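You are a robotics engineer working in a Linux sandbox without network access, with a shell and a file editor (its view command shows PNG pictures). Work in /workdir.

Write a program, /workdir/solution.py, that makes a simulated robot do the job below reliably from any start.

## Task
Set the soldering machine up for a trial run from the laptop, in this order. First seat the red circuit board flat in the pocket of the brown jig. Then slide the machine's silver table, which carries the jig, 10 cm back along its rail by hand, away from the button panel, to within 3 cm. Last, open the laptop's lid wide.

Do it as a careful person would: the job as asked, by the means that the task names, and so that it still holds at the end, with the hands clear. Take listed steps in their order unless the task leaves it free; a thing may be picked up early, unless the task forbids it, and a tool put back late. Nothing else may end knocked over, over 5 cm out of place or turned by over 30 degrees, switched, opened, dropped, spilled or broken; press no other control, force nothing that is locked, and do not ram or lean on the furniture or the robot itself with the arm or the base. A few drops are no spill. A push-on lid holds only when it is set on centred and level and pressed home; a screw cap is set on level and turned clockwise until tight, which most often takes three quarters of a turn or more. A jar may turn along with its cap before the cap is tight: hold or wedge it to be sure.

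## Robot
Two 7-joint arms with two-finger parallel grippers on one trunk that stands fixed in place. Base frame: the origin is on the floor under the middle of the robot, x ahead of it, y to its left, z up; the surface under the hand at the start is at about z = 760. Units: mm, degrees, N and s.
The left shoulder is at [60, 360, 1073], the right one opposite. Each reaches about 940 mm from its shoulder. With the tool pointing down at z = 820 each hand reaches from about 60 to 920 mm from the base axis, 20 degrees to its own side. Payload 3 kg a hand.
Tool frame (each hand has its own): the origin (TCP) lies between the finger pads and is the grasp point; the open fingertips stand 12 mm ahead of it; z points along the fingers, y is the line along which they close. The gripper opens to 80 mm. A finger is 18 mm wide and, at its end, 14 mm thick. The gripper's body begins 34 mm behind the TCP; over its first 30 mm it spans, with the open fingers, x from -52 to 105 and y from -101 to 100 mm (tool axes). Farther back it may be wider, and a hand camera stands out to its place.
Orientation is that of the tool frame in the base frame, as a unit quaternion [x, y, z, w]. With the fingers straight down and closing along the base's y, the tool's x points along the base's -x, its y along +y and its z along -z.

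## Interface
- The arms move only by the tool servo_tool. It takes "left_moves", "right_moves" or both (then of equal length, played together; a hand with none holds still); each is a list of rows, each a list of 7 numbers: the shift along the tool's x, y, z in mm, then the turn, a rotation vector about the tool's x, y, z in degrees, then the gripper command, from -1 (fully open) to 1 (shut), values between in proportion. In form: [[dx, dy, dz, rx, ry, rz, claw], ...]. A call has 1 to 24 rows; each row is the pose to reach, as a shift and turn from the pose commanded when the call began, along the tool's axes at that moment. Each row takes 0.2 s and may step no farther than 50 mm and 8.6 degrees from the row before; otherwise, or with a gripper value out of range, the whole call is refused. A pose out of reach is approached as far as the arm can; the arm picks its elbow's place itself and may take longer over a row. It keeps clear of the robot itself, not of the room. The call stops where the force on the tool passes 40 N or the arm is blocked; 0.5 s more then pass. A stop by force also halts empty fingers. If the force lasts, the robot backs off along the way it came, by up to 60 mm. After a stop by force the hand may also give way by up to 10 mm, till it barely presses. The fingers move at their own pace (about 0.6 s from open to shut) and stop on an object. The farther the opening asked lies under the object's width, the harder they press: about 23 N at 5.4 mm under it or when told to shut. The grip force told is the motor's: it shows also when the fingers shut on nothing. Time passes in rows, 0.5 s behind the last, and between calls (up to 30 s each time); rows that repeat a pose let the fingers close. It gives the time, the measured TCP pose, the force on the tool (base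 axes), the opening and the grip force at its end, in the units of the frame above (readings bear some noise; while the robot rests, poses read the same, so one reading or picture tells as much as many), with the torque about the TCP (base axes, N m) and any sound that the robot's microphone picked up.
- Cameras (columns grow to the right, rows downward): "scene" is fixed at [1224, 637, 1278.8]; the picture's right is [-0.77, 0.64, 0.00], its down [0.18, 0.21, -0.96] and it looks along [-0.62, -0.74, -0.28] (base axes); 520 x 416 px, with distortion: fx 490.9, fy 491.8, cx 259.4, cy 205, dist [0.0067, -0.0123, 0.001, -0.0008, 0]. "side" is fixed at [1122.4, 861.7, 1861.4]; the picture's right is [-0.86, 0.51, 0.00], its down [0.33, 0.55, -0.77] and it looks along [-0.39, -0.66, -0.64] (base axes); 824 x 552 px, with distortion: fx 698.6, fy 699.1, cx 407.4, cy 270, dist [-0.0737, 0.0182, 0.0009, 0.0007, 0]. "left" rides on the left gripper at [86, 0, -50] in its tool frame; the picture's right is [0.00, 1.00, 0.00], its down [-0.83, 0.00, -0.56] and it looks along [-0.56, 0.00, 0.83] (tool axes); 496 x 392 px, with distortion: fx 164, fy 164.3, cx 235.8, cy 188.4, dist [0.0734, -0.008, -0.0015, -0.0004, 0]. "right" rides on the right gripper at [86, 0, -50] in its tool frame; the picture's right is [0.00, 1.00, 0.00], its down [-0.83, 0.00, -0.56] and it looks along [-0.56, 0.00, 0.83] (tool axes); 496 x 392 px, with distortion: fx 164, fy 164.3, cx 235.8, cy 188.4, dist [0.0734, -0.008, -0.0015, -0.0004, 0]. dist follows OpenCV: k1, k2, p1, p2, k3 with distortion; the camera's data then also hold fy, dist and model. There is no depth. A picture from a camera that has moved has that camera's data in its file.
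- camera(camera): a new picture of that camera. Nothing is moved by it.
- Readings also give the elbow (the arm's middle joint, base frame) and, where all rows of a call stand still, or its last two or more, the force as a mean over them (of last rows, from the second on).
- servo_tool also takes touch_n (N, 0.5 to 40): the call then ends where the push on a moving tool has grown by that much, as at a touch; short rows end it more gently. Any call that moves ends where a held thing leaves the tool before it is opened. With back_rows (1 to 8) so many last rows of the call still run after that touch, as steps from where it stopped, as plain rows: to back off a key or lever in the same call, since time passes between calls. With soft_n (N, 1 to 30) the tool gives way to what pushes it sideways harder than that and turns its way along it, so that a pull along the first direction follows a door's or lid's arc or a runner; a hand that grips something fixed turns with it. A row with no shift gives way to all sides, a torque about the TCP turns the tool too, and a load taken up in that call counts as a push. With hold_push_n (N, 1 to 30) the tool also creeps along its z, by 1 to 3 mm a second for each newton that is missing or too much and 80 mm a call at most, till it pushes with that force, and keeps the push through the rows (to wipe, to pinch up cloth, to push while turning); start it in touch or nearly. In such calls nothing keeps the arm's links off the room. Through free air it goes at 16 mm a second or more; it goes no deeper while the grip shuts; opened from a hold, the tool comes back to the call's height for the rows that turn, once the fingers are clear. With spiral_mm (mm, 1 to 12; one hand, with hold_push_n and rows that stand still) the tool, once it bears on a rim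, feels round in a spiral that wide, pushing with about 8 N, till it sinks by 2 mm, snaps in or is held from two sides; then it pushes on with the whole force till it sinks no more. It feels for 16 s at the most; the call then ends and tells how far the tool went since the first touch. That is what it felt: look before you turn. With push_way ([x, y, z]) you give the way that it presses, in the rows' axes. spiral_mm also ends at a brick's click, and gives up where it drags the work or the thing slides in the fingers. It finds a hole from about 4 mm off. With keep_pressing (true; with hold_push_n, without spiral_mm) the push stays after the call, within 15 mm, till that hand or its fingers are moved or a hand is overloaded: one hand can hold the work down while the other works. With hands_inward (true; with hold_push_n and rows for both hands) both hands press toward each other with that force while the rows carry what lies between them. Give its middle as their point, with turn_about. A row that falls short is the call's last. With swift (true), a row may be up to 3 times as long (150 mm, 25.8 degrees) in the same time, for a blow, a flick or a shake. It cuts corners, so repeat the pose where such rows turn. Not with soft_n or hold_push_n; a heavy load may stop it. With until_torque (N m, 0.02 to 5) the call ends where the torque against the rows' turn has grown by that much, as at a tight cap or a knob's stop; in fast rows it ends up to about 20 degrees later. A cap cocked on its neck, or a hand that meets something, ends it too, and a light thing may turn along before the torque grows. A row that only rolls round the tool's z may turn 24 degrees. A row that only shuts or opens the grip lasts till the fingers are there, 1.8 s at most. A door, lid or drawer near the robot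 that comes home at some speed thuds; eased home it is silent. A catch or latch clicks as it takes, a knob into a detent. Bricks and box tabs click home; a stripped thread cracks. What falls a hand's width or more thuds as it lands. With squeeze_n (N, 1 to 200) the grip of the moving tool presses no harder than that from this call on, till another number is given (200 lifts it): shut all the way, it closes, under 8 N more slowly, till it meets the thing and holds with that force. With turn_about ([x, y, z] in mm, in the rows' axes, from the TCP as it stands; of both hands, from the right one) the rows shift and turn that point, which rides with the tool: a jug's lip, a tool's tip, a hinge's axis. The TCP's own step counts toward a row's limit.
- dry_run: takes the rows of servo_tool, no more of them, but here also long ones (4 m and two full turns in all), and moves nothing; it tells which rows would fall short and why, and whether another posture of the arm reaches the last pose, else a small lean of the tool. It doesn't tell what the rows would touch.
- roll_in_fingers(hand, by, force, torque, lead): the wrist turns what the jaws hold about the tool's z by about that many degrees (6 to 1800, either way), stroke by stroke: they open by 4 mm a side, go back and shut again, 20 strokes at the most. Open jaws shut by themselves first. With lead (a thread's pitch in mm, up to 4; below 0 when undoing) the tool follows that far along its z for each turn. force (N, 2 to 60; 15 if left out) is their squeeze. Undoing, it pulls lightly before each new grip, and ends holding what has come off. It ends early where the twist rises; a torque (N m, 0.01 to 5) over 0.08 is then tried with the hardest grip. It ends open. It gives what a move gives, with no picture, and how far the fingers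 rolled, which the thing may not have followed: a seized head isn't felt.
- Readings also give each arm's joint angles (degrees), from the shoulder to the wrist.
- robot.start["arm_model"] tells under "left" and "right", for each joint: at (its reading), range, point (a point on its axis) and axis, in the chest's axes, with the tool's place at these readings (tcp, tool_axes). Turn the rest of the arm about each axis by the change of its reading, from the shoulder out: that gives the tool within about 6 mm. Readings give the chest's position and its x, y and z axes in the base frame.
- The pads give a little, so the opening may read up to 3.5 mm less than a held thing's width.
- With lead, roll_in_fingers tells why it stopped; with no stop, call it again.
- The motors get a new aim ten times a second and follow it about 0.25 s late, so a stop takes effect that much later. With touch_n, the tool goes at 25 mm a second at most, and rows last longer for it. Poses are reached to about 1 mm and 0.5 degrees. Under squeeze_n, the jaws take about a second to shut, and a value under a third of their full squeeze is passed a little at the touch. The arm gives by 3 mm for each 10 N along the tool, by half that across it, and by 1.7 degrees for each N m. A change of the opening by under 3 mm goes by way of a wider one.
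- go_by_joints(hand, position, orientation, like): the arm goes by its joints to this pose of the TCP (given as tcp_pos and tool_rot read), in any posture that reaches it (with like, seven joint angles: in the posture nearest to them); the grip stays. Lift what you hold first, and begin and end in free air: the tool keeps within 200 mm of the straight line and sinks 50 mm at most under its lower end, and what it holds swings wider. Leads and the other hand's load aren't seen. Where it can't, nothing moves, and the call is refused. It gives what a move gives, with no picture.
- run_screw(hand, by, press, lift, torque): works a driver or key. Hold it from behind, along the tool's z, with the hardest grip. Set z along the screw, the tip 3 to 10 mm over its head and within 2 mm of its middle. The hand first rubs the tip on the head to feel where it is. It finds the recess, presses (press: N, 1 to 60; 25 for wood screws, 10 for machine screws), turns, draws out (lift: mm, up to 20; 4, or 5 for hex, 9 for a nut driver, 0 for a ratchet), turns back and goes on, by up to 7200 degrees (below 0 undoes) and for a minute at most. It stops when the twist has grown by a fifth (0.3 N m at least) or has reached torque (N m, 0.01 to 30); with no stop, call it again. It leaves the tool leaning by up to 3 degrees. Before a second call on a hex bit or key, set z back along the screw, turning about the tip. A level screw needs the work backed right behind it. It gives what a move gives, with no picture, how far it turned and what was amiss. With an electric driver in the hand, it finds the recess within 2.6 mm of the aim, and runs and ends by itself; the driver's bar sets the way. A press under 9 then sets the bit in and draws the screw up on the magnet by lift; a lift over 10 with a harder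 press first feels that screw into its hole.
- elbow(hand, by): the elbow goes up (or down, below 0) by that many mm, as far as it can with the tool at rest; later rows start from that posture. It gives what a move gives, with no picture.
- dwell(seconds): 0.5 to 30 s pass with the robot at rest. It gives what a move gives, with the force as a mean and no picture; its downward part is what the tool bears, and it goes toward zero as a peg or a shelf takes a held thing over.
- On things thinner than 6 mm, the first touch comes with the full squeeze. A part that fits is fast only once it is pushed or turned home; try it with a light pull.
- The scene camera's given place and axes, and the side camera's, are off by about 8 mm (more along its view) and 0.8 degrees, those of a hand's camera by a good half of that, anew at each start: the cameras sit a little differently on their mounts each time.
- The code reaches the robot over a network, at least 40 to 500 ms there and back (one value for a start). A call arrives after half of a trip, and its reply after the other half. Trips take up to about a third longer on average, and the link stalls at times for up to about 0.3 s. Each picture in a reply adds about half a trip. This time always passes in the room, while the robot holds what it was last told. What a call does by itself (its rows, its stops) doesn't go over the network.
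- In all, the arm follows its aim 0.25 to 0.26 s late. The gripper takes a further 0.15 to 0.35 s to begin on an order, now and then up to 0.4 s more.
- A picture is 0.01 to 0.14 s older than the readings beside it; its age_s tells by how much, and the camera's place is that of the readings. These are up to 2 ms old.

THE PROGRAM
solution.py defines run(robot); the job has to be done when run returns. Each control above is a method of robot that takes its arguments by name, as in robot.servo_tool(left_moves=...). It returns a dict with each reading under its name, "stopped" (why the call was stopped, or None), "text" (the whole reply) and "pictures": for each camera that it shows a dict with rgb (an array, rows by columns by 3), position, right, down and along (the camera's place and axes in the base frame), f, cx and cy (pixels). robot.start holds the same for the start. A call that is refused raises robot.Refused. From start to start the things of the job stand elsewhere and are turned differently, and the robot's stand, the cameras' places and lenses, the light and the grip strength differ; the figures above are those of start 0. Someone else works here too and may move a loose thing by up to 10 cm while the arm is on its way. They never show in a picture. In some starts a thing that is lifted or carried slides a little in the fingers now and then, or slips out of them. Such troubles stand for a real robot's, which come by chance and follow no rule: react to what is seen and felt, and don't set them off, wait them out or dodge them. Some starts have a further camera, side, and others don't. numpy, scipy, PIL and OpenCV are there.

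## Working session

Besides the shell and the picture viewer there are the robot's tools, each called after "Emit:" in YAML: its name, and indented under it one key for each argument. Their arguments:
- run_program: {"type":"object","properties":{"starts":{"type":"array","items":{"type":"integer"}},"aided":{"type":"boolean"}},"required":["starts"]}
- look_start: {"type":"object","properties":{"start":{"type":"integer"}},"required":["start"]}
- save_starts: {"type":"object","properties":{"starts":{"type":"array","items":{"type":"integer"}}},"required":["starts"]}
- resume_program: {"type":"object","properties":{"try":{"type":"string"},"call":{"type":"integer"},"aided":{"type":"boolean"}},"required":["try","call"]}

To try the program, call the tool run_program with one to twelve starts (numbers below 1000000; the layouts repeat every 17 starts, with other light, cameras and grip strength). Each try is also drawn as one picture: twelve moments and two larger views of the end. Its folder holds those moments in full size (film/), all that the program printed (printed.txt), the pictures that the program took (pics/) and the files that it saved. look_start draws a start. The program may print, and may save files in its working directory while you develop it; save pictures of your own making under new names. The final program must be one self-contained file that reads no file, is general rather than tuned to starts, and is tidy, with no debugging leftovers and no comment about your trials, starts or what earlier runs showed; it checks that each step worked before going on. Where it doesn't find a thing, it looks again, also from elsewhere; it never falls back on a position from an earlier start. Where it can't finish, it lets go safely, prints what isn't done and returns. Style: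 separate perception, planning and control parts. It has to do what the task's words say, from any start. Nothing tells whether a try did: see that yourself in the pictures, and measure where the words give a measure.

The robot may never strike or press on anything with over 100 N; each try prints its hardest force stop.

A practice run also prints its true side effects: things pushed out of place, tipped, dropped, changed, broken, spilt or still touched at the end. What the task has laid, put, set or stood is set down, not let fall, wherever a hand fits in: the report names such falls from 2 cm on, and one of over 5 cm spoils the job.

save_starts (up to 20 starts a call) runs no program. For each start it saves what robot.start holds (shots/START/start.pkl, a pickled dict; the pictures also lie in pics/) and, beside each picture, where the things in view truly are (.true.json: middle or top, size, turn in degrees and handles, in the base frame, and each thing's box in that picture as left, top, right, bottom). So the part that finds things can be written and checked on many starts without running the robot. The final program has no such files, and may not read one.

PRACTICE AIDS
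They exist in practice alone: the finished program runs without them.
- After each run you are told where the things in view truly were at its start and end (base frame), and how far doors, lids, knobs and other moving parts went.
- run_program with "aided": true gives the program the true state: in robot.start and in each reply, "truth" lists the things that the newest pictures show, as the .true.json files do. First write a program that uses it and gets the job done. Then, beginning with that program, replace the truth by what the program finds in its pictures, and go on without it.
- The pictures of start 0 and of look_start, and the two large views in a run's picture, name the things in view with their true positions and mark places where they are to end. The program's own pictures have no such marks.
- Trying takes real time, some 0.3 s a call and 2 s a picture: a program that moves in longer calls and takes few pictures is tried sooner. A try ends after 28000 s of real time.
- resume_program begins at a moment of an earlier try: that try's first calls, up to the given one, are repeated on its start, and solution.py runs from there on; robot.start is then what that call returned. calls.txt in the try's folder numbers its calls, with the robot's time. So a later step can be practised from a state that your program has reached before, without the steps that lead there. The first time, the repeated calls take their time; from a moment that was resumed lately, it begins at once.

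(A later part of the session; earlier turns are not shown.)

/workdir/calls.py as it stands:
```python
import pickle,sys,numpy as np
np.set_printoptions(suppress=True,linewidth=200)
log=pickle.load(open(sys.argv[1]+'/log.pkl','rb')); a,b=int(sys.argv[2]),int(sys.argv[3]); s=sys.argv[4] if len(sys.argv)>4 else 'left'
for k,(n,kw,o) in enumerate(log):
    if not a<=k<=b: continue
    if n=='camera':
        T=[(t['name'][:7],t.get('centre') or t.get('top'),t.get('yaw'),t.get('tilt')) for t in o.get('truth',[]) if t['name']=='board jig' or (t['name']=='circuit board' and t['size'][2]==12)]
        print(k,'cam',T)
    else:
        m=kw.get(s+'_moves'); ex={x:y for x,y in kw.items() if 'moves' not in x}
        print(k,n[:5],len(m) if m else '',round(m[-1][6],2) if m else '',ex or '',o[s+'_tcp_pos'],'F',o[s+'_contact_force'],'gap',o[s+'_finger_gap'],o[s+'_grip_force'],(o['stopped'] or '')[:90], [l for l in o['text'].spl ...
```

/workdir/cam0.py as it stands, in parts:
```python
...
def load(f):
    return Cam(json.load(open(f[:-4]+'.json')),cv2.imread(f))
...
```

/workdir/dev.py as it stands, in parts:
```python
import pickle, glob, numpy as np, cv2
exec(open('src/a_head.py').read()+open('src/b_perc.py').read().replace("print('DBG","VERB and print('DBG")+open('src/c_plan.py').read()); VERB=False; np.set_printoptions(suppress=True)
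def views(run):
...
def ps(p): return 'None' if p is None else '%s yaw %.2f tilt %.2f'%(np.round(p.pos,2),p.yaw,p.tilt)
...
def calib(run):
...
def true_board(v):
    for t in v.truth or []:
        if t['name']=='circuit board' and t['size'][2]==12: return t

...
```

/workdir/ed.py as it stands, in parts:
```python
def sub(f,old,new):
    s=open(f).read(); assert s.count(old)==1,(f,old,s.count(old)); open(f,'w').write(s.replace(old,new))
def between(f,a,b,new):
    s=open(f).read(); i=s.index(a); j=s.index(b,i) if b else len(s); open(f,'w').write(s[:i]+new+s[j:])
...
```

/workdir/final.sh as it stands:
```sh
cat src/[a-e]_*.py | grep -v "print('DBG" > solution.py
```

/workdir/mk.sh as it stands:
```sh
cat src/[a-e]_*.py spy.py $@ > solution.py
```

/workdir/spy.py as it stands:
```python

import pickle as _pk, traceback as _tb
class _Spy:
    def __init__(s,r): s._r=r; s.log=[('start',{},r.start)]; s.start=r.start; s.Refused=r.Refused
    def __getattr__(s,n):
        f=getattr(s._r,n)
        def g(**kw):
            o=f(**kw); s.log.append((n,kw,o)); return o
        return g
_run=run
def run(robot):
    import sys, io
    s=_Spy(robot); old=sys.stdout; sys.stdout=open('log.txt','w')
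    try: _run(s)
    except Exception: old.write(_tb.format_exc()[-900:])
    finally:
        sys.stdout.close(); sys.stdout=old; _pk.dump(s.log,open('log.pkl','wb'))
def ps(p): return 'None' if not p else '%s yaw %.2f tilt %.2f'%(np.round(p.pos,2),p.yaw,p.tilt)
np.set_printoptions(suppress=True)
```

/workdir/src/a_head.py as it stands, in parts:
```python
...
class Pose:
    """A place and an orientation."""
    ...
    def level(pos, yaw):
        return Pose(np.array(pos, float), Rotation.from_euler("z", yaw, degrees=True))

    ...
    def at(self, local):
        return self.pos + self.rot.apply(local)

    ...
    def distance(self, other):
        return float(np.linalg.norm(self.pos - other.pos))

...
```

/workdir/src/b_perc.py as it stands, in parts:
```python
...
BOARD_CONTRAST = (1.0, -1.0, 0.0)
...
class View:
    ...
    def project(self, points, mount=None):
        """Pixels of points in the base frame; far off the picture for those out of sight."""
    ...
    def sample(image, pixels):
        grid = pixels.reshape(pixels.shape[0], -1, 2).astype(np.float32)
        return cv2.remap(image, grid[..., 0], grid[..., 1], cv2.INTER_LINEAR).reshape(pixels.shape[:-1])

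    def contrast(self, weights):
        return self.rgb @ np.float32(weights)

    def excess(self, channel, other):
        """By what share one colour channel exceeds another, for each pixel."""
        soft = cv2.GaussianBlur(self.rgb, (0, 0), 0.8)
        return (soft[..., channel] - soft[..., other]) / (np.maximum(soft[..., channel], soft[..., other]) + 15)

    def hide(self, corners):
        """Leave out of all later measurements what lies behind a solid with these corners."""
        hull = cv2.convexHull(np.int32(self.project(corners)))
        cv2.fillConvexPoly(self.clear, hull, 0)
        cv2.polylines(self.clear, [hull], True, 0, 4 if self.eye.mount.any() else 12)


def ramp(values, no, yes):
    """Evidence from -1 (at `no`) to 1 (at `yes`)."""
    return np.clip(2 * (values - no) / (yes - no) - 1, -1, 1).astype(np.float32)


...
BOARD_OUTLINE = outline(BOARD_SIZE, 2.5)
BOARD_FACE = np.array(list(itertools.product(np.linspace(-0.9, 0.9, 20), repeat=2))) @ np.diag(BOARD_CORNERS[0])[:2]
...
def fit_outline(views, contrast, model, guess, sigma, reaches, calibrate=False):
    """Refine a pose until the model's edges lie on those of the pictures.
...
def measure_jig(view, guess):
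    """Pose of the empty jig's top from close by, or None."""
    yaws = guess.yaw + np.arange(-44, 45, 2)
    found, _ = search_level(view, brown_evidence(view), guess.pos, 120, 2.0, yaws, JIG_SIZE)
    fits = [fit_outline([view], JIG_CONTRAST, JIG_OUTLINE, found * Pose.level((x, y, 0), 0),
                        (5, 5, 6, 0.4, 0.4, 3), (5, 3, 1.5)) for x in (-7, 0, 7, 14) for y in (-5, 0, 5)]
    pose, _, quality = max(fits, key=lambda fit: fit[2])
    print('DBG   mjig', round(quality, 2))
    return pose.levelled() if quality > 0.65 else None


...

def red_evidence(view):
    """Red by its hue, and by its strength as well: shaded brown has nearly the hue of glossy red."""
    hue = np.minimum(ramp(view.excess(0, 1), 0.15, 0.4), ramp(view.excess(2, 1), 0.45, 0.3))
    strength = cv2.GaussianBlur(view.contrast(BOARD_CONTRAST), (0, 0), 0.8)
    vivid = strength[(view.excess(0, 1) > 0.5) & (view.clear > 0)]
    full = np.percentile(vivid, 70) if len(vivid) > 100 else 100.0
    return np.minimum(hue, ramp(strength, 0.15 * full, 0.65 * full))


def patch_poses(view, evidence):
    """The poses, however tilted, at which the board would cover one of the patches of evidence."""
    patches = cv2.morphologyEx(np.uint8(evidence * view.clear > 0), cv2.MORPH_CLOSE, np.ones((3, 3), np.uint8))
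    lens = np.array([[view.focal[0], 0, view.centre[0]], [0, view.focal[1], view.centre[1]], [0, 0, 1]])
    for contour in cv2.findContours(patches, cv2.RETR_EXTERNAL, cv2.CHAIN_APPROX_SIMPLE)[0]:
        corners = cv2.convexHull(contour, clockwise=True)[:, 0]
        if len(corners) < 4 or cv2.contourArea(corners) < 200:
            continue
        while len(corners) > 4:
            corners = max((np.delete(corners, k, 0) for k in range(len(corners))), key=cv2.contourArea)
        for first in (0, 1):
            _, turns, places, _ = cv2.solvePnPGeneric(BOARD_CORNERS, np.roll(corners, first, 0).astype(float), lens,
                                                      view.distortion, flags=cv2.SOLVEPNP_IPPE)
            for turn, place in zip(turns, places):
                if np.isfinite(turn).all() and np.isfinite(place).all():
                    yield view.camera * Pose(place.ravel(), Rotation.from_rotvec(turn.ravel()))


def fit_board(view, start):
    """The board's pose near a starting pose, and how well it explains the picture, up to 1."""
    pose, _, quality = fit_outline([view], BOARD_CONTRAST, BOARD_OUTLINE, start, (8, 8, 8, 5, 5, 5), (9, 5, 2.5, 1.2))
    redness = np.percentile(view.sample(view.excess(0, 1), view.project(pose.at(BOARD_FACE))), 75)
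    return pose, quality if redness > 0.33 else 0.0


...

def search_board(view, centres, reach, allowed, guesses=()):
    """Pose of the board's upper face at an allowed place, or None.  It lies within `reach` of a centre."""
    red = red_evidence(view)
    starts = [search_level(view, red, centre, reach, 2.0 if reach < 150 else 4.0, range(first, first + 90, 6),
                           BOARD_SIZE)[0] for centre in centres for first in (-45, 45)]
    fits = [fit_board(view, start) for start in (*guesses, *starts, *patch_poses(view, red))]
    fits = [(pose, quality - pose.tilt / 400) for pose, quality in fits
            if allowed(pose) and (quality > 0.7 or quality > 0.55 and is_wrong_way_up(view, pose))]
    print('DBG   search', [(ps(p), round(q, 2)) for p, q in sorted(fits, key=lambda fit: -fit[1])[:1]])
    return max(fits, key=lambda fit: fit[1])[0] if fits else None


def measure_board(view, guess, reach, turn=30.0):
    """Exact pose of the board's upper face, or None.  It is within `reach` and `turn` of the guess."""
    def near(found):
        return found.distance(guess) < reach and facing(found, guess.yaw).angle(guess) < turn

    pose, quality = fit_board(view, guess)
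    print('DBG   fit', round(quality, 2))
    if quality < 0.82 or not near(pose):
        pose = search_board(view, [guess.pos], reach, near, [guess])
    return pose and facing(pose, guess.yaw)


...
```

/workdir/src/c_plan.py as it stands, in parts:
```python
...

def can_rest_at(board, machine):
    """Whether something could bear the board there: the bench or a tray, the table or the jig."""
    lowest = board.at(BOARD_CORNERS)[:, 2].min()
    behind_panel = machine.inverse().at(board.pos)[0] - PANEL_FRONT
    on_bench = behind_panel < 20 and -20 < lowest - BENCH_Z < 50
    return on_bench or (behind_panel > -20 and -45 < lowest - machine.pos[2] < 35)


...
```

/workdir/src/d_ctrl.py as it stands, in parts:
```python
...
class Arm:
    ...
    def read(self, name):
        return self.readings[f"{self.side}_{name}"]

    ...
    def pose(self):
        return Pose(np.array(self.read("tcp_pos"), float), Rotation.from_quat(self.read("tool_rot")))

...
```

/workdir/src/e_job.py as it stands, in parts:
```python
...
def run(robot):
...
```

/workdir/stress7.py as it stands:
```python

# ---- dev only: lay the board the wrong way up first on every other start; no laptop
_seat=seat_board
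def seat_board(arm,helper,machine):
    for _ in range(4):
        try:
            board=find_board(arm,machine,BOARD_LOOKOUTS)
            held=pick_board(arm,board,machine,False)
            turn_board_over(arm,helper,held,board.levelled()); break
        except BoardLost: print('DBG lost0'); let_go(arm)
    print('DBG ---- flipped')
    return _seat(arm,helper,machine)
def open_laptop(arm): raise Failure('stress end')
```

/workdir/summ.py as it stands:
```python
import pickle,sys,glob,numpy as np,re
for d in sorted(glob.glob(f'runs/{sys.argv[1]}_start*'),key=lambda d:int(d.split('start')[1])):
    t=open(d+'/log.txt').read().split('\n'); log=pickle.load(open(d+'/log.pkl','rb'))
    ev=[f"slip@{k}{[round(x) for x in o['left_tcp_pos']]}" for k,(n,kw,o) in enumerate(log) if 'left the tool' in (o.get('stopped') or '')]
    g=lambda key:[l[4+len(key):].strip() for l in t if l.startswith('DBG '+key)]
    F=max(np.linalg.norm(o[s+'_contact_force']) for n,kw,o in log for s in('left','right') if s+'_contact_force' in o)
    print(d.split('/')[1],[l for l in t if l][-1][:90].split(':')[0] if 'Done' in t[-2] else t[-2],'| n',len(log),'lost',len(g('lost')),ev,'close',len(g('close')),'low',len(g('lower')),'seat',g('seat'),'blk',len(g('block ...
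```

Emit:
run_program:
  starts: [161,163,166]
  aided: true

```text
start 161: the program ran to its end; ended at 261 s after 130 calls; force stops 0; side effects: none; picture: runs/026_start161/film.png
truly, at the start (base frame, mm): circuit board middle [263.0, 71.0, 766.0], turned 147.0 degrees; jig pocket top [780.0, 220.0, 960.0], turned -90.0 degrees; sliding table middle [853.0, 200.0, 929.0], slid to -0.0 (shut 0.0, open 380.0); laptop lid middle [802.0, -315.0, 791.0], turned to -0.0 degrees (shut 0.0, open 135.0); board jig middle [780.0, 220.0, 956.0], turned -90.0 degrees
truly, at the end (base frame, mm): circuit board middle [881.0, 220.0, 966.0], turned -90.0 degrees; jig pocket top [880.0, 220.0, 960.0], turned -90.0 degrees; sliding table middle [954.0, 200.0, 929.0], slid to 100.2 (shut 0.0, open 380.0); laptop lid middle [802.0, -315.0, 791.0], turned to -0.0 degrees (shut 0.0, open 135.0); tester lid middle [361.0, -510.0, 843.0], turned to -0.0 degrees (shut 0.0, open 105.0); blue in button middle [694.0, 187.0, 844.0], slid to -0.0 (shut 0.0, open 3.0); pen middle [550.0, 320.0, 765.0], turned -8.0 degrees; green cycle button middle [694.0, 162.0, 844.0], slid to -0.0 (shut 0.0, open 3.0)
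truly, parts that move: sliding table slides from 0 (shut) to 380 (open) mm: -0 at the start, -0 to 100.2 on the way, 100.2 at the end; laptop lid turns from 0 (shut) to 135 (open) degrees: -0 at the start, -0 to -0 on the way, -0 at the end; tester lid turns from 0 (shut) to 105 (open) degrees: -0 at the start, -0 to -0 on the way, -0 at the end; test button slides from 0 (shut) to 3 (open) mm: -0 at the start, -0 to -0 on the way, -0 at the end; blue in button slides from 0 (shut) to 3 (open) mm: -0 at the start, -0 to -0 on the way, -0 at the end; green cycle button slides from 0 (shut) to 3 (open) mm: -0 at the start, -0 to -0 on the way, -0 at the end; white out button slides from 0 (shut) to 3 (open) mm: -0 at the start, -0 to -0 on the way, -0 at the end; yellow reset button slides from 0 (shut) to 3 (open) mm: -0 at the start, -0 to -0 on the way, -0 at the end

start 163: the program ran to its end; ended at 409 s after 211 calls; force stops 0; side effects: none; picture: runs/026_start163/film.png
truly, at the start (base frame, mm): circuit board middle [388.0, 97.0, 766.0], turned -169.0 degrees; jig pocket top [780.0, 220.0, 960.0], turned -90.0 degrees; sliding table middle [853.0, 200.0, 929.0], slid to -0.0 (shut 0.0, open 380.0); laptop lid middle [802.0, -315.0, 791.0], turned to -0.0 degrees (shut 0.0, open 135.0); board jig middle [780.0, 220.0, 956.0], turned -90.0 degrees; blue in button middle [694.0, 187.0, 844.0], slid to -0.0 (shut 0.0, open 3.0); green cycle button middle [694.0, 162.0, 844.0], slid to -0.0 (shut 0.0, open 3.0); rubber stamp middle [515.0, -350.0, 794.0], turned -85.0 degrees; job card middle [530.0, -210.0, 761.0], turned -93.0 degrees; white out button middle [694.0, 187.0, 812.0], slid to -0.0 (shut 0.0, open 3.0); yellow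 reset button middle [694.0, 161.0, 812.0], slid to -0.0 (shut 0.0, open 3.0); circuit board middle [535.0, 127.0, 769.0], turned -91.0 degrees; red emergency stop middle [681.0, -52.0, 822.0], slid to 0.0 (shut 0.0, open 6.0)
truly, at the end (base frame, mm): circuit board middle [880.0, 220.0, 966.0], turned 90.0 degrees; jig pocket top [880.0, 220.0, 960.0], turned -90.0 degrees; sliding table middle [953.0, 200.0, 929.0], slid to 99.7 (shut 0.0, open 380.0); laptop lid middle [802.0, -315.0, 791.0], turned to -0.0 degrees (shut 0.0, open 135.0); tester lid middle [361.0, -510.0, 843.0], turned to -0.0 degrees (shut 0.0, open 105.0); blue in button middle [694.0, 187.0, 844.0], slid to -0.0 (shut 0.0, open 3.0); pen middle [550.0, 320.0, 765.0], turned -8.0 degrees; green cycle button middle [694.0, 162.0, 844.0], slid to -0.0 (shut 0.0, open 3.0)
truly, parts that move: sliding table slides from 0 (shut) to 380 (open) mm: -0 at the start, -0 to 99.7 on the way, 99.7 at the end; laptop lid turns from 0 (shut) to 135 (open) degrees: -0 at the start, -0 to -0 on the way, -0 at the end; blue in button slides from 0 (shut) to 3 (open) mm: -0 at the start, -0 to -0 on the way, -0 at the end; green cycle button slides from 0 (shut) to 3 (open) mm: -0 at the start, -0 to -0 on the way, -0 at the end; white out button slides from 0 (shut) to 3 (open) mm: -0 at the start, -0 to -0 on the way, -0 at the end; yellow reset button slides from 0 (shut) to 3 (open) mm: -0 at the start, -0 to -0 on the way, -0 at the end; red emergency stop slides from 0 (shut) to 6 (open) mm: 0 at the start, 0 to 0 on the way, 0 at the end; tester lid turns from 0 (shut) to 105 (open) degrees: -0 at the start, -0 to -0 on the way, -0 at the end

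start 166: the program ran to its end; ended at 591 s after 336 calls; force stops 0; side effects: card was pushed out of place; picture: runs/026_start166/film.png
truly, at the start (base frame, mm): circuit board middle [445.0, -62.0, 766.0], turned 10.0 degrees; jig pocket top [780.0, 320.0, 960.0], turned -90.0 degrees; sliding table middle [854.0, 300.0, 929.0], slid to -0.0 (shut 0.0, open 380.0); laptop lid middle [802.0, -215.0, 791.0], turned to -0.0 degrees (shut 0.0, open 135.0); rubber stamp middle [515.0, -250.0, 794.0], turned -85.0 degrees; board jig middle [780.0, 320.0, 956.0], turned -90.0 degrees; red emergency stop middle [681.0, 48.0, 822.0], slid to 0.0 (shut 0.0, open 6.0); job card middle [530.0, -110.0, 761.0], turned -93.0 degrees; green cycle button middle [695.0, 262.0, 844.0], slid to -0.0 (shut 0.0, open 3.0); blue in button middle [695.0, 287.0, 844.0], slid to -0.0 (shut 0.0, open 3.0); circuit board middle [535.0, 236.0, 769.0], turned -91.0 degrees; table power switch middle [695.0, 77.0, 816.0], turned to 12.0 degrees (shut -12.0, open 12.0); usb lead middle [730.0, -26.0, 768.0]
truly, at the end (base frame, mm): circuit board middle [784.0, 319.0, 976.0], turned 91.0 degrees; jig pocket top [782.0, 322.0, 960.0], turned -90.0 degrees; sliding table middle [854.0, 300.0, 929.0], slid to 0.0 (shut 0.0, open 380.0); laptop lid middle [802.0, -215.0, 791.0], turned to -0.0 degrees (shut 0.0, open 135.0); red emergency stop middle [681.0, 48.0, 822.0], slid to 0.0 (shut 0.0, open 6.0); table power switch middle [695.0, 77.0, 816.0], turned to 12.0 degrees (shut -12.0, open 12.0); usb lead middle [730.0, -26.0, 768.0]; rubber stamp middle [515.0, -250.0, 794.0], turned -85.0 degrees; blue board tray middle [535.0, 144.0, 766.0], turned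 -90.0 degrees; tester lid middle [360.0, -410.0, 843.0], turned to -0.0 degrees (shut 0.0, open 105.0); green cycle button middle [695.0, 262.0, 844.0], slid to -0.0 (shut 0.0, open 3.0)
truly, parts that move: sliding table slides from 0 (shut) to 380 (open) mm: -0 at the start, -0 to -0 on the way, 0 at the end; laptop lid turns from 0 (shut) to 135 (open) degrees: -0 at the start, -0 to -0 on the way, -0 at the end; red emergency stop slides from 0 (shut) to 6 (open) mm: 0 at the start, 0 to 0 on the way, 0 at the end; green cycle button slides from 0 (shut) to 3 (open) mm: -0 at the start, -0 to -0 on the way, -0 at the end; blue in button slides from 0 (shut) to 3 (open) mm: -0 at the start, -0 to -0 on the way, -0 at the end; table power switch turns from -12 (shut) to 12 (open) degrees: 12 at the start, 12 to 12 on the way, 12 at the end; tester lid turns from 0 (shut) to 105 (open) degrees: -0 at the start, -0 to -0 on the way, -0 at the end; test button slides from 0 (shut) to 3 (open) mm: -0 at the start, -0 to -0 on the way, -0 at the end
```

```bash
cd /workdir && python3 summ.py 026 | cut -c1-300; grep -H go_by runs/026*/calls.txt; grep -H "follow\|DBG hand" runs/026*/log.txt | awk '{print $1,$2,$3}' | cut -c15-17,30-42 | tr '\n' ';'
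```

```text
026_start161 Not done: open the laptop, draw the hands clear (stress end). | n 129 lost 0 [] close 6 low 2 seat ['[-0.31  0.28  0.29] yaw -0.06 tilt 0.28', '[-0.76  0.18  0.82] yaw -0.07 tilt 0.54'] blk 0 ang [] F 22
026_start163 Not done: open the laptop, draw the hands clear (stress end). | n 210 lost 2 ['slip@36[480, 329, 1152]', 'slip@87[480, 330, 1148]'] close 10 low 4 seat ['[-0.5  -0.13  0.07] yaw 0.12 tilt 0.78', '[-1.21 -0.36  0.85] yaw 0.14 tilt 0.83'] blk 0 ang [] F 21
026_start166 Not done: seat the board, slide the table back, open the laptop, draw the hands clear (the red board was not found). | n 335 lost 3 ['slip@68[781, 319, 986]', 'slip@121[532, -84, 807]'] close 20 low 25 seat ['None', '[-0.57 -1.61  8.46] yaw -0.36 tilt 13.25', '[0.2  0.75 8.93] yaw -0.07
161 hand 0.42663;161 hand 1.28300;163 hand 1.37226;163 hand 2.52787;163 hand 0.81914;163 hand 1.89504;166 hand 1.60253;166 hand 1.00801;
```

```bash
cd /workdir && grep -n "parts\|lost\|close\|down\|DBG seat\|hand\|flipped\|lower\|free\|spot" runs/026_start166/log.txt | sed 's/DBG //' | cut -c1-110 | awk 'NR>3' | head -64
```

```text
16:down [0. 0. 0.] [445.1  -61.28 771.64] yaw -79.63 tilt 0.11 8.3 [0.01, 0.03, -0.02] [0.9, 0.0, -0.6] [445.1
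21:hand 1.6025319367815727 70.8 70.8 None
22:---- flipped
24:spot [438.56 -61.07 769.82] yaw 99.84 tilt 0.96
26:close 110.0 [444.09 -60.25 765.79] yaw -79.93 tilt 2.16
28:  parts 0.0875
29:  parts 0.165
31:close 22.0 [524.38 -84.6  769.46] yaw -93.06 tilt 0.32
34:close 22.0 [531.23 -86.7  768.81] yaw -93.09 tilt 0.23
37:close 22.0 [531.49 -86.8  768.68] yaw -93.10 tilt 0.18
38:  parts 0.0
40:  parts 0.03
42:down [0. 0. 0.] [531.68 -87.14 766.91] yaw -93.10 tilt 0.32 5.3 [0.0, -0.04, -0.02] [0.1, 1.0, -0.1] [530.5
44:  parts 0.0
45:  parts 0.03
49:  parts 0.0
50:  parts 0.0
51:  parts 0.0
57:  parts 0.0
58:  parts 0.0025
59:  parts 0.0025
63:lower 10.0 [-0.36  0.31 16.43] yaw -0.04 tilt 0.12 0.39 False
64:lost 24.8 [781.2 318.8 986.1]
68:seat None
69:  parts 0.0
70:  parts 0.0
71:  parts 0.0
73:spot [784.18 367.01 983.28] yaw -4.77 tilt 0.46
76:close 110.0 None
78:spot [381.44   0.91 766.4 ] yaw 91.88 tilt 5.07
80:close 110.0 [383.98   2.73 765.86] yaw -88.95 tilt 2.93
83:close 22.0 [383.58   2.22 764.39] yaw -89.18 tilt 1.74
84:  parts 0.25
85:down [0. 0. 0.] [383.58   2.22 764.39] yaw -89.18 tilt 1.74 2.6 [0.0, 0.13, -0.04] [0.3, 0.3, 3.5] [383.6  
92:hand 1.0080198075982034 71.3 70.7 None
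93:  parts 0.0
95:spot [528.33 -80.37 775.06] yaw 86.99 tilt 0.29
97:close 110.0 [530.89 -84.74 773.08] yaw -93.43 tilt 0.09
99:close 22.0 [531.08 -85.52 771.76] yaw -93.48 tilt 0.23
100:  parts 0.005
102:down [0. 0. 0.] [531.01 -85.95 771.59] yaw -93.48 tilt 0.12 6.7 [0.02, -0.02, -0.04] [-0.8, 0.5, 0.1] [530
103:lost 0.2 [531.7 -83.7 807.1]
104:  parts 0.0
105:  parts 0.0
107:spot [528.9  -84.52 775.84] yaw 87.00 tilt 1.67
109:close 110.0 [530.92 -83.03 773.21] yaw -93.47 tilt 0.15
111:close 22.0 [530.86 -83.34 771.74] yaw -93.49 tilt 0.16
112:  parts 0.005
114:down [0. 0. 0.] [530.59 -83.86 771.58] yaw -93.47 tilt 0.15 6.2 [0.03, 0.02, -0.02] [-0.7, 0.2, -0.3] [531
123:  parts 0.005
127:lower 10.0 [ 0.69  0.06 14.88] yaw -0.07 tilt 0.44 0.74 True
132:lower 10.0 [-0.44  0.43 14.56] yaw -0.03 tilt 0.44 0.46 False
137:lower 2.0 [-0.37  0.18 14.66] yaw -0.03 tilt 0.28 0.39 True
142:lower 2.0 [-0.04  0.14 14.65] yaw -0.01 tilt 0.27 0.15 True
147:lower 2.0 [ 0.28 -0.06 14.81] yaw -0.06 tilt 0.16 0.32 True
152:lower 2.0 [-0.47  0.62 14.7 ] yaw 0.12 tilt 0.25 0.72 True
157:lower 2.0 [-0.38  0.5  14.57] yaw 0.10 tilt 0.30 0.58 True
159:  parts 0.005
160:  parts 0.005
164:lower 2.0 [ 0.15  0.36 14.56] yaw 0.14 tilt 0.17 0.46 True
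167:seat [-0.57 -1.61  8.46] yaw -0.36 tilt 13.25
168:  parts 0.0025
172:seat [0.2  0.75 8.93] yaw -0.07 tilt 11.56
173:  parts 0.0
```

```bash
cd /workdir && cat > d21.py <<'E'
from dev import *
import os
from multiprocessing import Pool
def samp(v,b):
    soft=cv2.GaussianBlur(v.rgb,(0,0),0.8); px=v.project(b.at(BOARD_FACE))
    return np.stack([v.sample(np.ascontiguousarray(soft[...,i]),px) for i in range(3)]+[v.sample(v.clear,px)],-1).reshape(-1,4)
def one(run):
    R=[]
    try: V,j=calib(run)
    except Exception as e: return R
    for v in V:
        if v.side!='left': continue
        for t in v.truth or []:
            if t['name']=='job card':
                s=samp(v,Pose.level(np.array(t['centre']),t['yaw']))
                if (s[:,3]>0.99).mean()>0.8: R.append((run[5:],v.k,'card',v.camera.distance(Pose.level(t['centre'],0)),s,t['size']))
        t=true_board(v)
        if t and (t['tilt']<25 or t['tilt']>155):
            c=np.array(t['centre']); fl=t['tilt']>90
            if t['centre'][2]==769: continue
            b,q=fit_outline([v],BOARD_CONTRAST,BOARD_OUTLINE,Pose.level(c+(0,0,-3 if fl else 6),t['yaw']+90),(8,8,8,5,5,5),(9,5,2.5,1.2))[::2]
            if q>0.55 and np.linalg.norm(b.pos-c)<14: R.append((run[5:],v.k,'flip' if fl else 'up',v.camera.distance(b),samp(v,b),None))
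    return R
runs=[r for r in sorted(glob.glob('runs/0*_start*')) if r>='runs/010' and os.path.exists(r+'/log.pkl')]
with Pool(4) as p: R=sum(p.map(one,runs),[])
pickle.dump(R,open('cache/card.pkl','wb')); print(len(R),[r[5] for r in R if r[5]][:1])
E
timeout 575 python3 d21.py; cat > d22.py <<'E'
import pickle,numpy as np
R=pickle.load(open('cache/card.pkl','rb'))
def F(s):
    r,g,b,c=s.T; red=(r-g)/(np.maximum(r,g)+15); top=red>=np.percentile(red,60)
    return dict(p75=np.percentile(red,75),p90=np.percentile(red,90),hue=np.median(((b-g)/np.maximum(r-g,1))[top]),rb=np.percentile((r-b)/(np.maximum(r,b)+15),75))
for k in ('p75','p90','hue','rb'):
    for kind in ('card','up','flip'):
        x=np.array([F(r[4])[k] for r in R if r[2]==kind]); print(k,kind,len(x),np.percentile(x,[0,0.5,2,10,50,90,98,100]).round(2))
E
python3 d22.py
```

```text
2935 [[127.0, 76.0, 2.0]]
p75 card 346 [0.   0.   0.08 0.28 0.32 0.33 0.43 0.5 ]
p75 up 1984 [0.   0.4  0.46 0.5  0.57 0.62 0.64 0.66]
p75 flip 605 [0.   0.01 0.42 0.5  0.56 0.61 0.61 0.62]
p90 card 346 [0.   0.01 0.23 0.29 0.32 0.34 0.54 0.59]
p90 up 1984 [0.41 0.49 0.52 0.56 0.62 0.66 0.67 0.68]
p90 flip 605 [0.21 0.5  0.53 0.57 0.61 0.65 0.67 0.67]
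hue card 346 [-1.71 -1.23 -0.18  0.33  0.35  0.4   0.42  0.44]
hue up 1984 [-0.05 -0.04 -0.01  0.    0.01  0.03  0.04  0.06]
hue flip 605 [-0.    0.    0.    0.01  0.02  0.04  0.04  0.05]
rb card 346 [0.01 0.01 0.09 0.17 0.2  0.22 0.41 0.47]
rb up 1984 [0.   0.37 0.45 0.49 0.56 0.62 0.63 0.67]
rb flip 605 [0.   0.   0.43 0.5  0.55 0.59 0.61 0.61]
```

```bash
cd /workdir && cp src/b_perc.py cache/b_old.py && python3 - <<'E'
from ed import *
sub(B,'''    def hide(self, corners):''','''    def redness(self):
        """By what share red exceeds both green and blue: high for pure red, but not for pink."""
        return np.minimum(self.excess(0, 1), self.excess(0, 2))

    def hide(self, corners):''')
between(B,'def red_evidence','def patch_poses','''def red_evidence(view):
    """Red by its hue, and by its strength as well: shaded brown has nearly the hue of glossy red."""
    redness = view.redness()
    strength = cv2.GaussianBlur(view.contrast(BOARD_CONTRAST), (0, 0), 0.8)
    vivid = strength[(redness > 0.5) & (view.clear > 0)]
    full = np.percentile(vivid, 70) if len(vivid) > 100 else 100.0
    return np.minimum(ramp(redness, 0.15, 0.4), ramp(strength, 0.15 * full, 0.65 * full))


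''')
sub(B,"redness = np.percentile(view.sample(view.excess(0, 1), view.project(pose.at(BOARD_FACE))), 75)","redness = np.percentile(view.sample(view.redness(), view.project(pose.at(BOARD_FACE))), 75)")
E
cat > d23.py <<'E'
import dev,os,sys,glob,pickle,numpy as np
from multiprocessing import Pool
old={'VERB':False}
exec(open('src/a_head.py').read()+open('cache/b_old.py').read().replace("print('DBG","VERB and print('DBG")+open('src/c_plan.py').read(),old)
new=vars(dev)
def one(run):
    R=[]
    try: V,j=dev.calib(run)
    except Exception: return R
    n=0
    for v in V[6:]:
        t=dev.true_board(v)
        if v.side!='left' or v.args[3]<78 or not t or t['centre'][2]==769 or v.tool.pos[2]<1040 or v.tool.pos[0]>770 or n>=2: continue
        n+=1; c=np.array(t['centre']); res=[]
        for M in (old,new):
            cs=[np.array([*v.tool.pos[:2],h+12]) for h in (760,940,972)]
            b=M['search_board'](v,cs,440,lambda p:M['can_rest_at'](p,j))
            res.append(None if b is None else round(float(np.linalg.norm((b.pos-c)[:2]))))
        R.append((run[5:],v.k,*res))
    return R
runs=[r for r in sorted(glob.glob('runs/0*_start*')) if r>='runs/014' and os.path.exists(r+'/log.pkl')]
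with Pool(4) as p: R=sum(p.map(one,runs),[])
ok=lambda d:d is not None and d<25
print(len(R),sum(ok(r[2]) for r in R),sum(ok(r[3]) for r in R),[r for r in R if not(ok(r[2]) and ok(r[3]))])
V,j=dev.calib('runs/026_start166')
for v in V:
    if v.side=='left' and 770<v.tool.pos[2]<900 and v.k<62 and v.k>44:
        g=dev.Pose.level((444,-60,765),-80); print(v.k,dev.ps(old['measure_board'](v,g,145,180)),'|',dev.ps(new['measure_board'](v,g,145,180)))
E
timeout 575 python3 d23.py
```

```text
75 75 75 []
46 [443.99 -60.33 765.63] yaw -79.72 tilt 2.49 | [443.99 -60.33 765.63] yaw -79.72 tilt 2.49
48 [524.54 -84.7  769.29] yaw -93.01 tilt 0.40 | [383.93   0.69 752.73] yaw -86.79 tilt 17.91
52 [531.23 -86.7  768.8 ] yaw -93.09 tilt 0.23 | None
54 [531.5  -86.79 768.67] yaw -93.10 tilt 0.18 | None
55 [531.51 -86.71 768.58] yaw -93.11 tilt 0.18 | None
59 [531.67 -87.15 766.91] yaw -93.10 tilt 0.31 | None
```

```bash
cd /workdir && sh mk.sh stress7.py && python3 -c "import ast;ast.parse(open('solution.py').read())"
```

```text
(no output)
```

Emit:
run_program:
  starts: [166]
  aided: true

```text
start 166: the program ran to its end; ended at 608 s after 394 calls; force stops 0; side effects: board was dropped, not set down; picture: runs/027_start166/film.png
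truly, at the start (base frame, mm): circuit board middle [445.0, -62.0, 766.0], turned 10.0 degrees; jig pocket top [780.0, 320.0, 960.0], turned -90.0 degrees; sliding table middle [854.0, 300.0, 929.0], slid to -0.0 (shut 0.0, open 380.0); laptop lid middle [802.0, -215.0, 791.0], turned to -0.0 degrees (shut 0.0, open 135.0); rubber stamp middle [515.0, -250.0, 794.0], turned -85.0 degrees; board jig middle [780.0, 320.0, 956.0], turned -90.0 degrees; red emergency stop middle [681.0, 48.0, 822.0], slid to 0.0 (shut 0.0, open 6.0); job card middle [530.0, -110.0, 761.0], turned -93.0 degrees; green cycle button middle [695.0, 262.0, 844.0], slid to -0.0 (shut 0.0, open 3.0); blue in button middle [695.0, 287.0, 844.0], slid to -0.0 (shut 0.0, open 3.0); circuit board middle [535.0, 236.0, 769.0], turned -91.0 degrees; table power switch middle [695.0, 77.0, 816.0], turned to 12.0 degrees (shut -12.0, open 12.0); usb lead middle [730.0, -26.0, 768.0]
truly, at the end (base frame, mm): circuit board middle [881.0, 319.0, 966.0], turned -90.0 degrees; jig pocket top [880.0, 320.0, 960.0], turned -90.0 degrees; sliding table middle [954.0, 300.0, 929.0], slid to 100.0 (shut 0.0, open 380.0); laptop lid middle [802.0, -215.0, 791.0], turned to -0.0 degrees (shut 0.0, open 135.0); tester lid middle [360.0, -410.0, 843.0], turned to -0.0 degrees (shut 0.0, open 105.0); circuit board middle [537.0, 235.0, 769.0], turned -89.0 degrees
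truly, parts that move: sliding table slides from 0 (shut) to 380 (open) mm: -0 at the start, -0 to 100 on the way, 100 at the end; laptop lid turns from 0 (shut) to 135 (open) degrees: -0 at the start, -0 to -0 on the way, -0 at the end; red emergency stop slides from 0 (shut) to 6 (open) mm: 0 at the start, 0 to 0 on the way, 0 at the end; green cycle button slides from 0 (shut) to 3 (open) mm: -0 at the start, -0 to -0 on the way, -0 at the end; blue in button slides from 0 (shut) to 3 (open) mm: -0 at the start, -0 to -0 on the way, -0 at the end; table power switch turns from -12 (shut) to 12 (open) degrees: 12 at the start, 12 to 12 on the way, 12 at the end; tester lid turns from 0 (shut) to 105 (open) degrees: -0 at the start, -0 to -0 on the way, -0 at the end; test button slides from 0 (shut) to 3 (open) mm: -0 at the start, -0 to -0 on the way, -0 at the end
```

```bash
cd /workdir && python3 summ.py 027 | cut -c1-300; sh final.sh && python3 - <<'E'
import ast,re
s=open('solution.py').read(); t=ast.parse(s)
print(len(s.split('\n')),[i+1 for i,l in enumerate(s.split('\n')) if len(l)>120],'DBG' in s)
names=[n.name for n in ast.walk(t) if isinstance(n,(ast.FunctionDef,ast.ClassDef))]+[x.id for n in t.body if isinstance(n,ast.Assign) for x in n.targets if isinstance(x,ast.Name)]
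print([n for n in names if len(re.findall(r'\b'+n+r'\b',s))<2])
exec(compile(s,'s','exec'),{})
E
python3 -m pyflakes solution.py 2>&1 | head; cp solution.py final_v3.py
```

```text
027_start166 Not done: open the laptop, draw the hands clear (stress end). | n 393 lost 7 ['slip@85[707, 320, 1008]', 'slip@130[458, 436, 809]', 'slip@172[553, 319, 969]', 'slip@313[580, 320, 1011]', 'slip@329[575, 354, 806]'] close 20 low 6 seat ['None', '[-0.21 -0.34  0.07] yaw -0.08 tilt 0.30', '
1213 [] False
['run', '__mul__']
python3.13: No module named pyflakes
```

```bash
cd /workdir && grep -n "lost\|close 22\|down\|DBG seat\|hand\|flipped\|lower\|free" runs/027_start166/log.txt | sed 's/DBG //' | cut -c1-100 | awk 'NR>3' | head -60; python3 - <<'E'
import pickle,re
log=pickle.load(open('/workdir/runs/027_start166/log.pkl','rb')); prev=log[0][2]
for k,(n,kw,o) in enumerate(log):
    if 'left_tcp_pos' not in o: continue
    snd=[l for l in o.get('text','').split('\n') if 'thud' in l.lower()]
    for s in('left','right'):
        if 60<prev[s+'_finger_gap']<76 and prev[s+'_grip_force']>5 and o[s+'_finger_gap']>74.5: print(k,'open',s,o[s+'_tcp_pos'],prev[s+'_finger_gap'])
    if snd: print(k,'THUD',o['left_tcp_pos'],o['left_finger_gap'],(o['stopped'] or '')[:70])
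    prev=o
E
```

```text
24:---- flipped
31:close 22.0 [444.17 -58.48 764.22] yaw -78.82 tilt 1.52
33:down [0. 0. 0.] [444.17 -58.48 764.22] yaw -78.82 tilt 1.52 2.8 [-0.02, 0.17, -0.03] [-0.4, 0.4, 
40:hand 1.2580986307693476 71.5 70.9 None
46:close 22.0 [443.84 -57.47 771.94] yaw -78.97 tilt 0.34
49:down [0. 0. 0.] [444.02 -57.72 771.45] yaw -78.96 tilt 0.19 7.5 [-0.01, 0.03, 0.0] [-1.0, 0.0, -0
53:lost 21.0 [ 707.1  320.1 1008.3]
57:seat None
66:close 22.0 [477.77 431.2  773.3 ] yaw -17.74 tilt 2.35
69:down [0. 0. 0.] [477.62 431.2  773.07] yaw -17.71 tilt 2.47 2.9 [0.18, -0.04, 0.07] [-2.0, 0.7, 4
71:down [20.  0.  0.] [477.69 431.22 773.06] yaw -17.76 tilt 2.52 1.9 [0.14, -0.07, 0.0] [0.0, -0.4,
73:down [0. 2. 0.] [477.9  431.31 772.97] yaw -17.69 tilt 2.64 2.5 [0.19, -0.05, 0.04] [-0.6, -0.1, 
75:down [ 0. -2.  0.] [477.79 431.21 773.17] yaw -17.80 tilt 2.47 2.3 [0.14, -0.06, 0.04] [-0.7, -1.
77:down [-20.   0.   0.] [477.87 431.24 773.18] yaw -17.75 tilt 2.59 5.9 [-0.03, 0.0, 0.01] [0.3, 0.
78:lost 0.1 [457.8 436.1 808.6]
85:close 22.0 [475.83 433.73 773.28] yaw -18.60 tilt 2.64
88:down [0. 0. 0.] [476.09 433.8  773.31] yaw -18.60 tilt 2.59 3.0 [0.1, -0.02, -0.01] [-0.7, -0.6, 
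90:down [20.  0.  0.] [476.08 433.77 773.05] yaw -18.56 tilt 2.62 1.9 [0.1, -0.02, 0.01] [0.5, -0.2,
92:down [0. 2. 0.] [476.2  433.76 773.22] yaw -18.57 tilt 2.60 2.9 [0.07, -0.01, 0.04] [-0.5, -0.2, 
94:down [ 0. -2.  0.] [475.86 434.   773.3 ] yaw -18.69 tilt 2.66 3.0 [0.12, -0.04, 0.03] [-0.4, -1.
96:down [-20.   0.   0.] [476.12 433.85 773.22] yaw -18.63 tilt 2.65 6.7 [0.03, -0.02, 0.01] [0.3, -
99:lost 0.0 [552.8 319.3 968.6]
106:close 22.0 [522.3  319.56 773.21] yaw 9.36 tilt 2.58
109:down [0. 0. 0.] [522.56 319.27 773.05] yaw 9.49 tilt 2.50 2.1 [-0.16, 0.03, -0.01] [-0.2, 0.0, 2
111:down [-20.   0.   0.] [522.75 319.97 773.07] yaw 9.51 tilt 2.68 2.0 [-0.14, -0.02, -0.03] [-0.8,
113:down [0. 2. 0.] [522.39 319.57 773.21] yaw 9.51 tilt 2.55 2.1 [-0.16, -0.05, -0.05] [-0.5, 0.5, 
115:down [ 0. -2.  0.] [522.79 319.77 773.24] yaw 9.47 tilt 2.58 2.2 [-0.13, 0.0, 0.01] [0.0, 1.0, 2
117:down [20.  0.  0.] [522.7  319.65 773.07] yaw 9.56 tilt 2.49 2.2 [-0.16, -0.03, -0.02] [0.4, 0.8
119:down [-32.   0.   0.] [522.46 319.65 773.14] yaw 9.57 tilt 2.42 2.0 [-0.09, -0.01, 0.02] [-0.2, 
121:down [32.  0.  0.] [522.76 319.42 772.95] yaw 9.66 tilt 2.52 2.2 [-0.15, -0.02, -0.02] [-1.1, 0.
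122:free [522.3  319.56 773.21] yaw 9.36 tilt 2.58 [522.3  319.56 785.21] yaw -179.80 tilt 0.00 [519
123:lost 79.9 [519.1 337.3 799.5]
131:close 22.0 [522.78 333.17 771.83] yaw 5.29 tilt 0.29
134:down [0. 0. 0.] [522.67 333.39 771.79] yaw 5.37 tilt 0.27 -0.1 [-0.19, 0.05, -0.08] [-0.9, 0.0, 
136:down [20.  0.  0.] [522.8  333.4  771.67] yaw 5.39 tilt 0.15 -0.0 [-0.16, 0.02, -0.08] [-2.6, 1.
138:down [0. 2. 0.] [522.94 333.31 771.63] yaw 5.40 tilt 0.26 -0.2 [-0.13, 0.01, -0.03] [0.4, 1.0, 2
140:down [ 0. -2.  0.] [522.81 333.21 771.56] yaw 5.37 tilt 0.22 -0.2 [-0.17, 0.05, -0.04] [-0.9, 0.
142:down [-20.   0.   0.] [522.8  333.42 771.61] yaw 5.41 tilt 0.29 -0.3 [-0.12, -0.01, -0.01] [0.7,
144:down [32.  0.  0.] [522.95 333.25 771.57] yaw 5.38 tilt 0.21 -0.2 [-0.19, 0.01, -0.03] [-1.0, 0.
146:down [-32.   0.   0.] [522.78 333.48 771.74] yaw 5.38 tilt 0.38 0.1 [-0.14, 0.0, -0.06] [-0.6, -
147:free [522.78 333.17 771.83] yaw 5.29 tilt 0.29 [522.78 333.17 783.83] yaw -179.80 tilt 0.00 [521
148:lost 79.9 [521.8 351.4 799.8]
156:close 22.0 [522.66 347.02 771.68] yaw 2.08 tilt 0.28
159:down [0. 0. 0.] [522.74 347.03 771.75] yaw 2.11 tilt 0.29 6.6 [0.02, -0.01, 0.01] [-0.4, 0.8, 0.
162:lost 14.1 [ 579.6  320.  1011.3]
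169:close 22.0 [574.99 353.06 771.66] yaw -1.17 tilt 0.38
172:down [0. 0. 0.] [575.08 353.38 771.66] yaw -1.16 tilt 0.33 7.3 [0.02, 0.02, 0.0] [-0.6, 0.7, -0.
173:lost 0.0 [574.9 353.5 806.5]
182:close 22.0 [573.79 352.34 771.65] yaw -0.26 tilt 0.27
185:down [0. 0. 0.] [573.81 352.52 771.7 ] yaw -0.19 tilt 0.35 7.3 [0.01, -0.03, -0.02] [-0.3, -0.4,
195:lower 10.0 [-1.25  0.12 19.16] yaw -0.01 tilt 0.39 1.25 False
199:lower 10.0 [-0.22 -0.2  17.91] yaw -0.07 tilt 0.38 0.27 False
203:lower 2.0 [-0.93 -0.08  8.48] yaw 0.03 tilt 0.29 0.95 False
207:lower 2.0 [0.74 0.52 8.96] yaw -0.04 tilt 0.32 0.77 False
211:lower 2.0 [-0.56 -0.12  8.83] yaw -0.05 tilt 0.04 0.6 False
215:lower 2.0 [ 0.49 -0.23  8.94] yaw 0.02 tilt 0.04 0.5 False
218:seat [-0.21 -0.34  0.07] yaw -0.08 tilt 0.30
225:seat [-0.62 -0.42  0.59] yaw -0.07 tilt 0.76
227:Not done: open the laptop, draw the hands clear (stress end).
34 open left [420.0, -0.6, 970.3] 71.0
38 open right [448.8, -89.0, 774.7] 70.8
62 open left [420.3, -0.5, 970.8] 70.9
66 open right [438.2, -31.4, 780.9] 71.4
85 THUD [707.1, 320.1, 1008.3] 21.0 stopped in row 23 (left hand): the held thing left the tool; the comma
313 THUD [579.6, 320.0, 1011.3] 14.1 stopped in row 11 (left hand): the held thing left the tool; the comma
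361 open left [779.0, 319.4, 985.1] 71.0
```

```bash
cd /workdir && python3 - <<'E'
import pickle,re
log=pickle.load(open('/workdir/runs/027_start166/log.pkl','rb'))
for k,(n,kw,o) in enumerate(log):
    if 'left the tool' in (o.get('stopped') or ''):
        j=k-1
        while 'left_tcp_pos' not in log[j][2]: j-=1
        print(k,o['clock'],o['stopped'][:170] if k==85 else o['stopped'][:18],'| before',log[j][2]['left_finger_gap'],log[j][2]['left_grip_force'],log[j][2]['clock'])
E
python3 calls.py runs/027_start166 63 68 right | cut -c1-170; python3 calls.py runs/027_start166 359 364 | cut -c1-170; grep -l "not set down" runs/*/* 2>/dev/null | head
```

```text
85 173.7 stopped in row 23 (left hand): the held thing left the tool; the commanded pose is now the measured one | before 71.1 35.3 167.1
130 237.4 stopped in row 4 ( | before 71.1 35.0 235.2
172 294.7 stopped in row 11  | before 70.8 34.7 291.4
313 496.8 stopped in row 11  | before 70.8 35.0 493.5
329 519.0 stopped in row 4 ( | before 70.9 34.6 516.5
63 servo    [419.9, -17.8, 999.6] F [0.1, 0.5, -0.1] gap 71.5 34.9  
64 servo 18 1.0  [436.7, -32.2, 791.7] F [-0.1, -0.4, -0.5] gap 71.4 35.2  
65 servo 14 1.0 {'touch_n': 2.5} [437.7, -31.5, 780.8] F [-0.3, 0.0, 0.1] gap 71.4 34.8 stopped in row 7 (right hand): the force on the tool changed by as much as was ask
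66 servo 1 -1.0  [438.2, -31.4, 780.9] F [-0.1, -0.1, 0.2] gap 80.0 0.0  
67 servo 11 -1.0 {'touch_n': 8.0} [437.6, -31.1, 831.1] F [0.1, -0.2, 0.4] gap 80.0 0.0  
68 servo 1 -1.0  [437.6, -31.1, 831.1] F [0.5, 0.1, -0.3] gap 80.0 0.0  
359 servo 2 1.0 {'touch_n': 4.0} [779.0, 319.4, 984.9] F [-0.2, 0.7, -0.8] gap 71.0 35.6  
360 cam [('circuit', [781.0, 319.0, 975.0], -90.0, 0), ('board j', [780.0, 320.0, 956.0], -90.0, 0), ('circuit', [537.0, 235.0, 769.0], -89.0, 0)]
361 servo 1 -0.89  [779.0, 319.4, 985.1] F [-0.7, 0.3, -0.1] gap 75.1 0.1  
362 servo 3 -0.89  [778.7, 319.6, 1000.6] F [0.8, 0.8, 0.3] gap 75.1 0.1  
363 servo 1 -1.0  [778.7, 319.6, 1000.7] F [-0.5, -1.0, -0.7] gap 79.9 0.1  
364 servo 2 -1.0  [778.6, 318.5, 1006.2] F [-0.1, -0.4, -0.9] gap 79.9 0.1  
```

View /workdir/runs/027_start166/film.png

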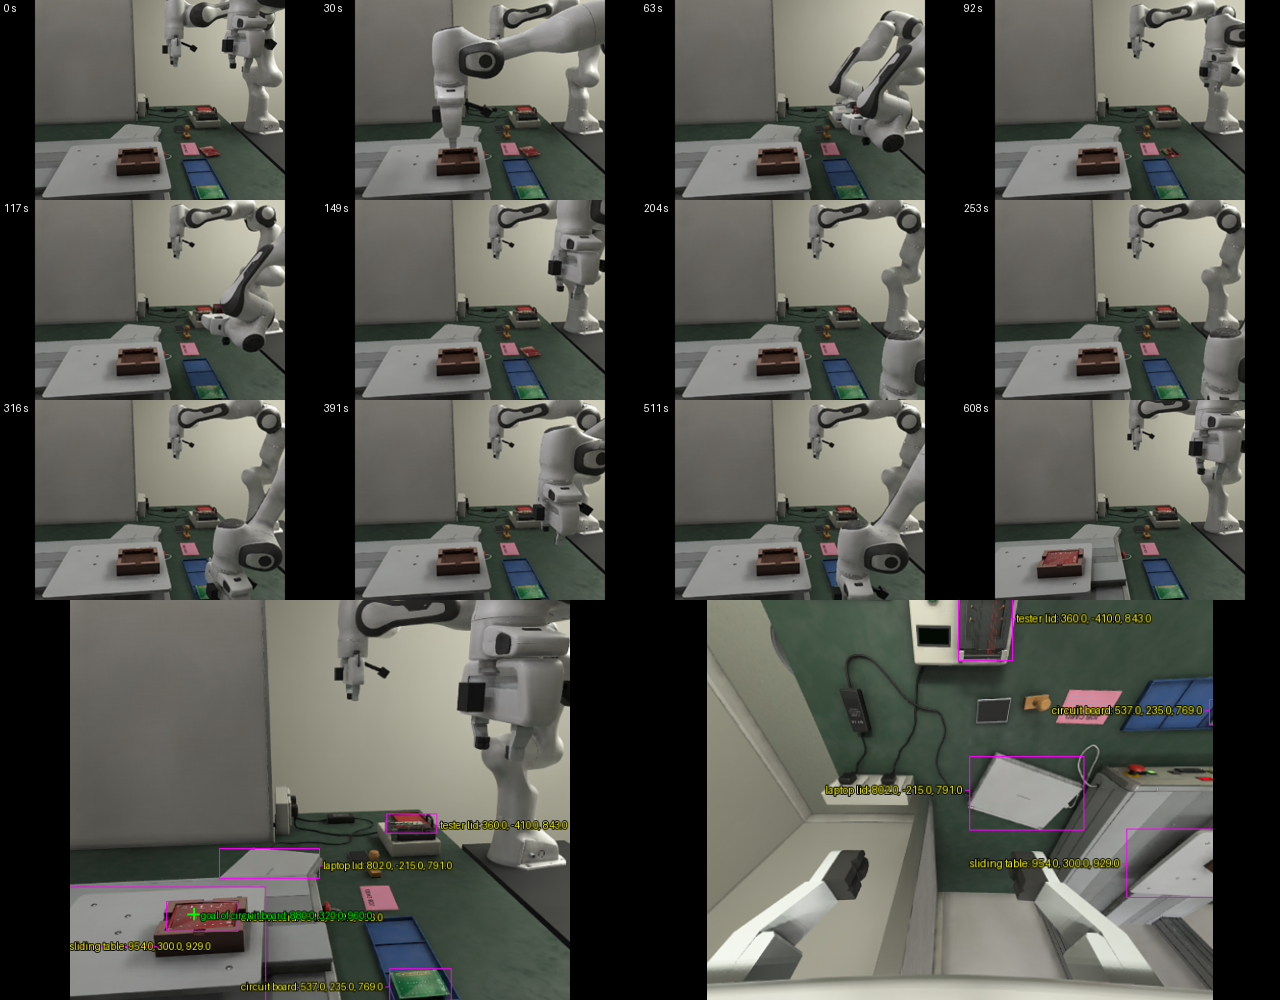

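```bash
cd /workdir && printf 'def run(robot):\n    robot.dwell(seconds=2.0)\n' > solution.py; sed -n '84,87p;172,175p;313,316p' runs/027_start166/calls.txt | tr '\n' ';'
```

```text
84 167.3 s camera;85 173.7 s servo_tool;86 175.5 s servo_tool;87 178.6 s servo_tool;172 294.7 s servo_tool;173 296.3 s servo_tool;174 299.4 s servo_tool;175 300.5 s servo_tool;313 496.8 s servo_tool;314 498.3 s servo_tool;315 501.2 s servo_tool;316 502.3 s servo_tool;
```

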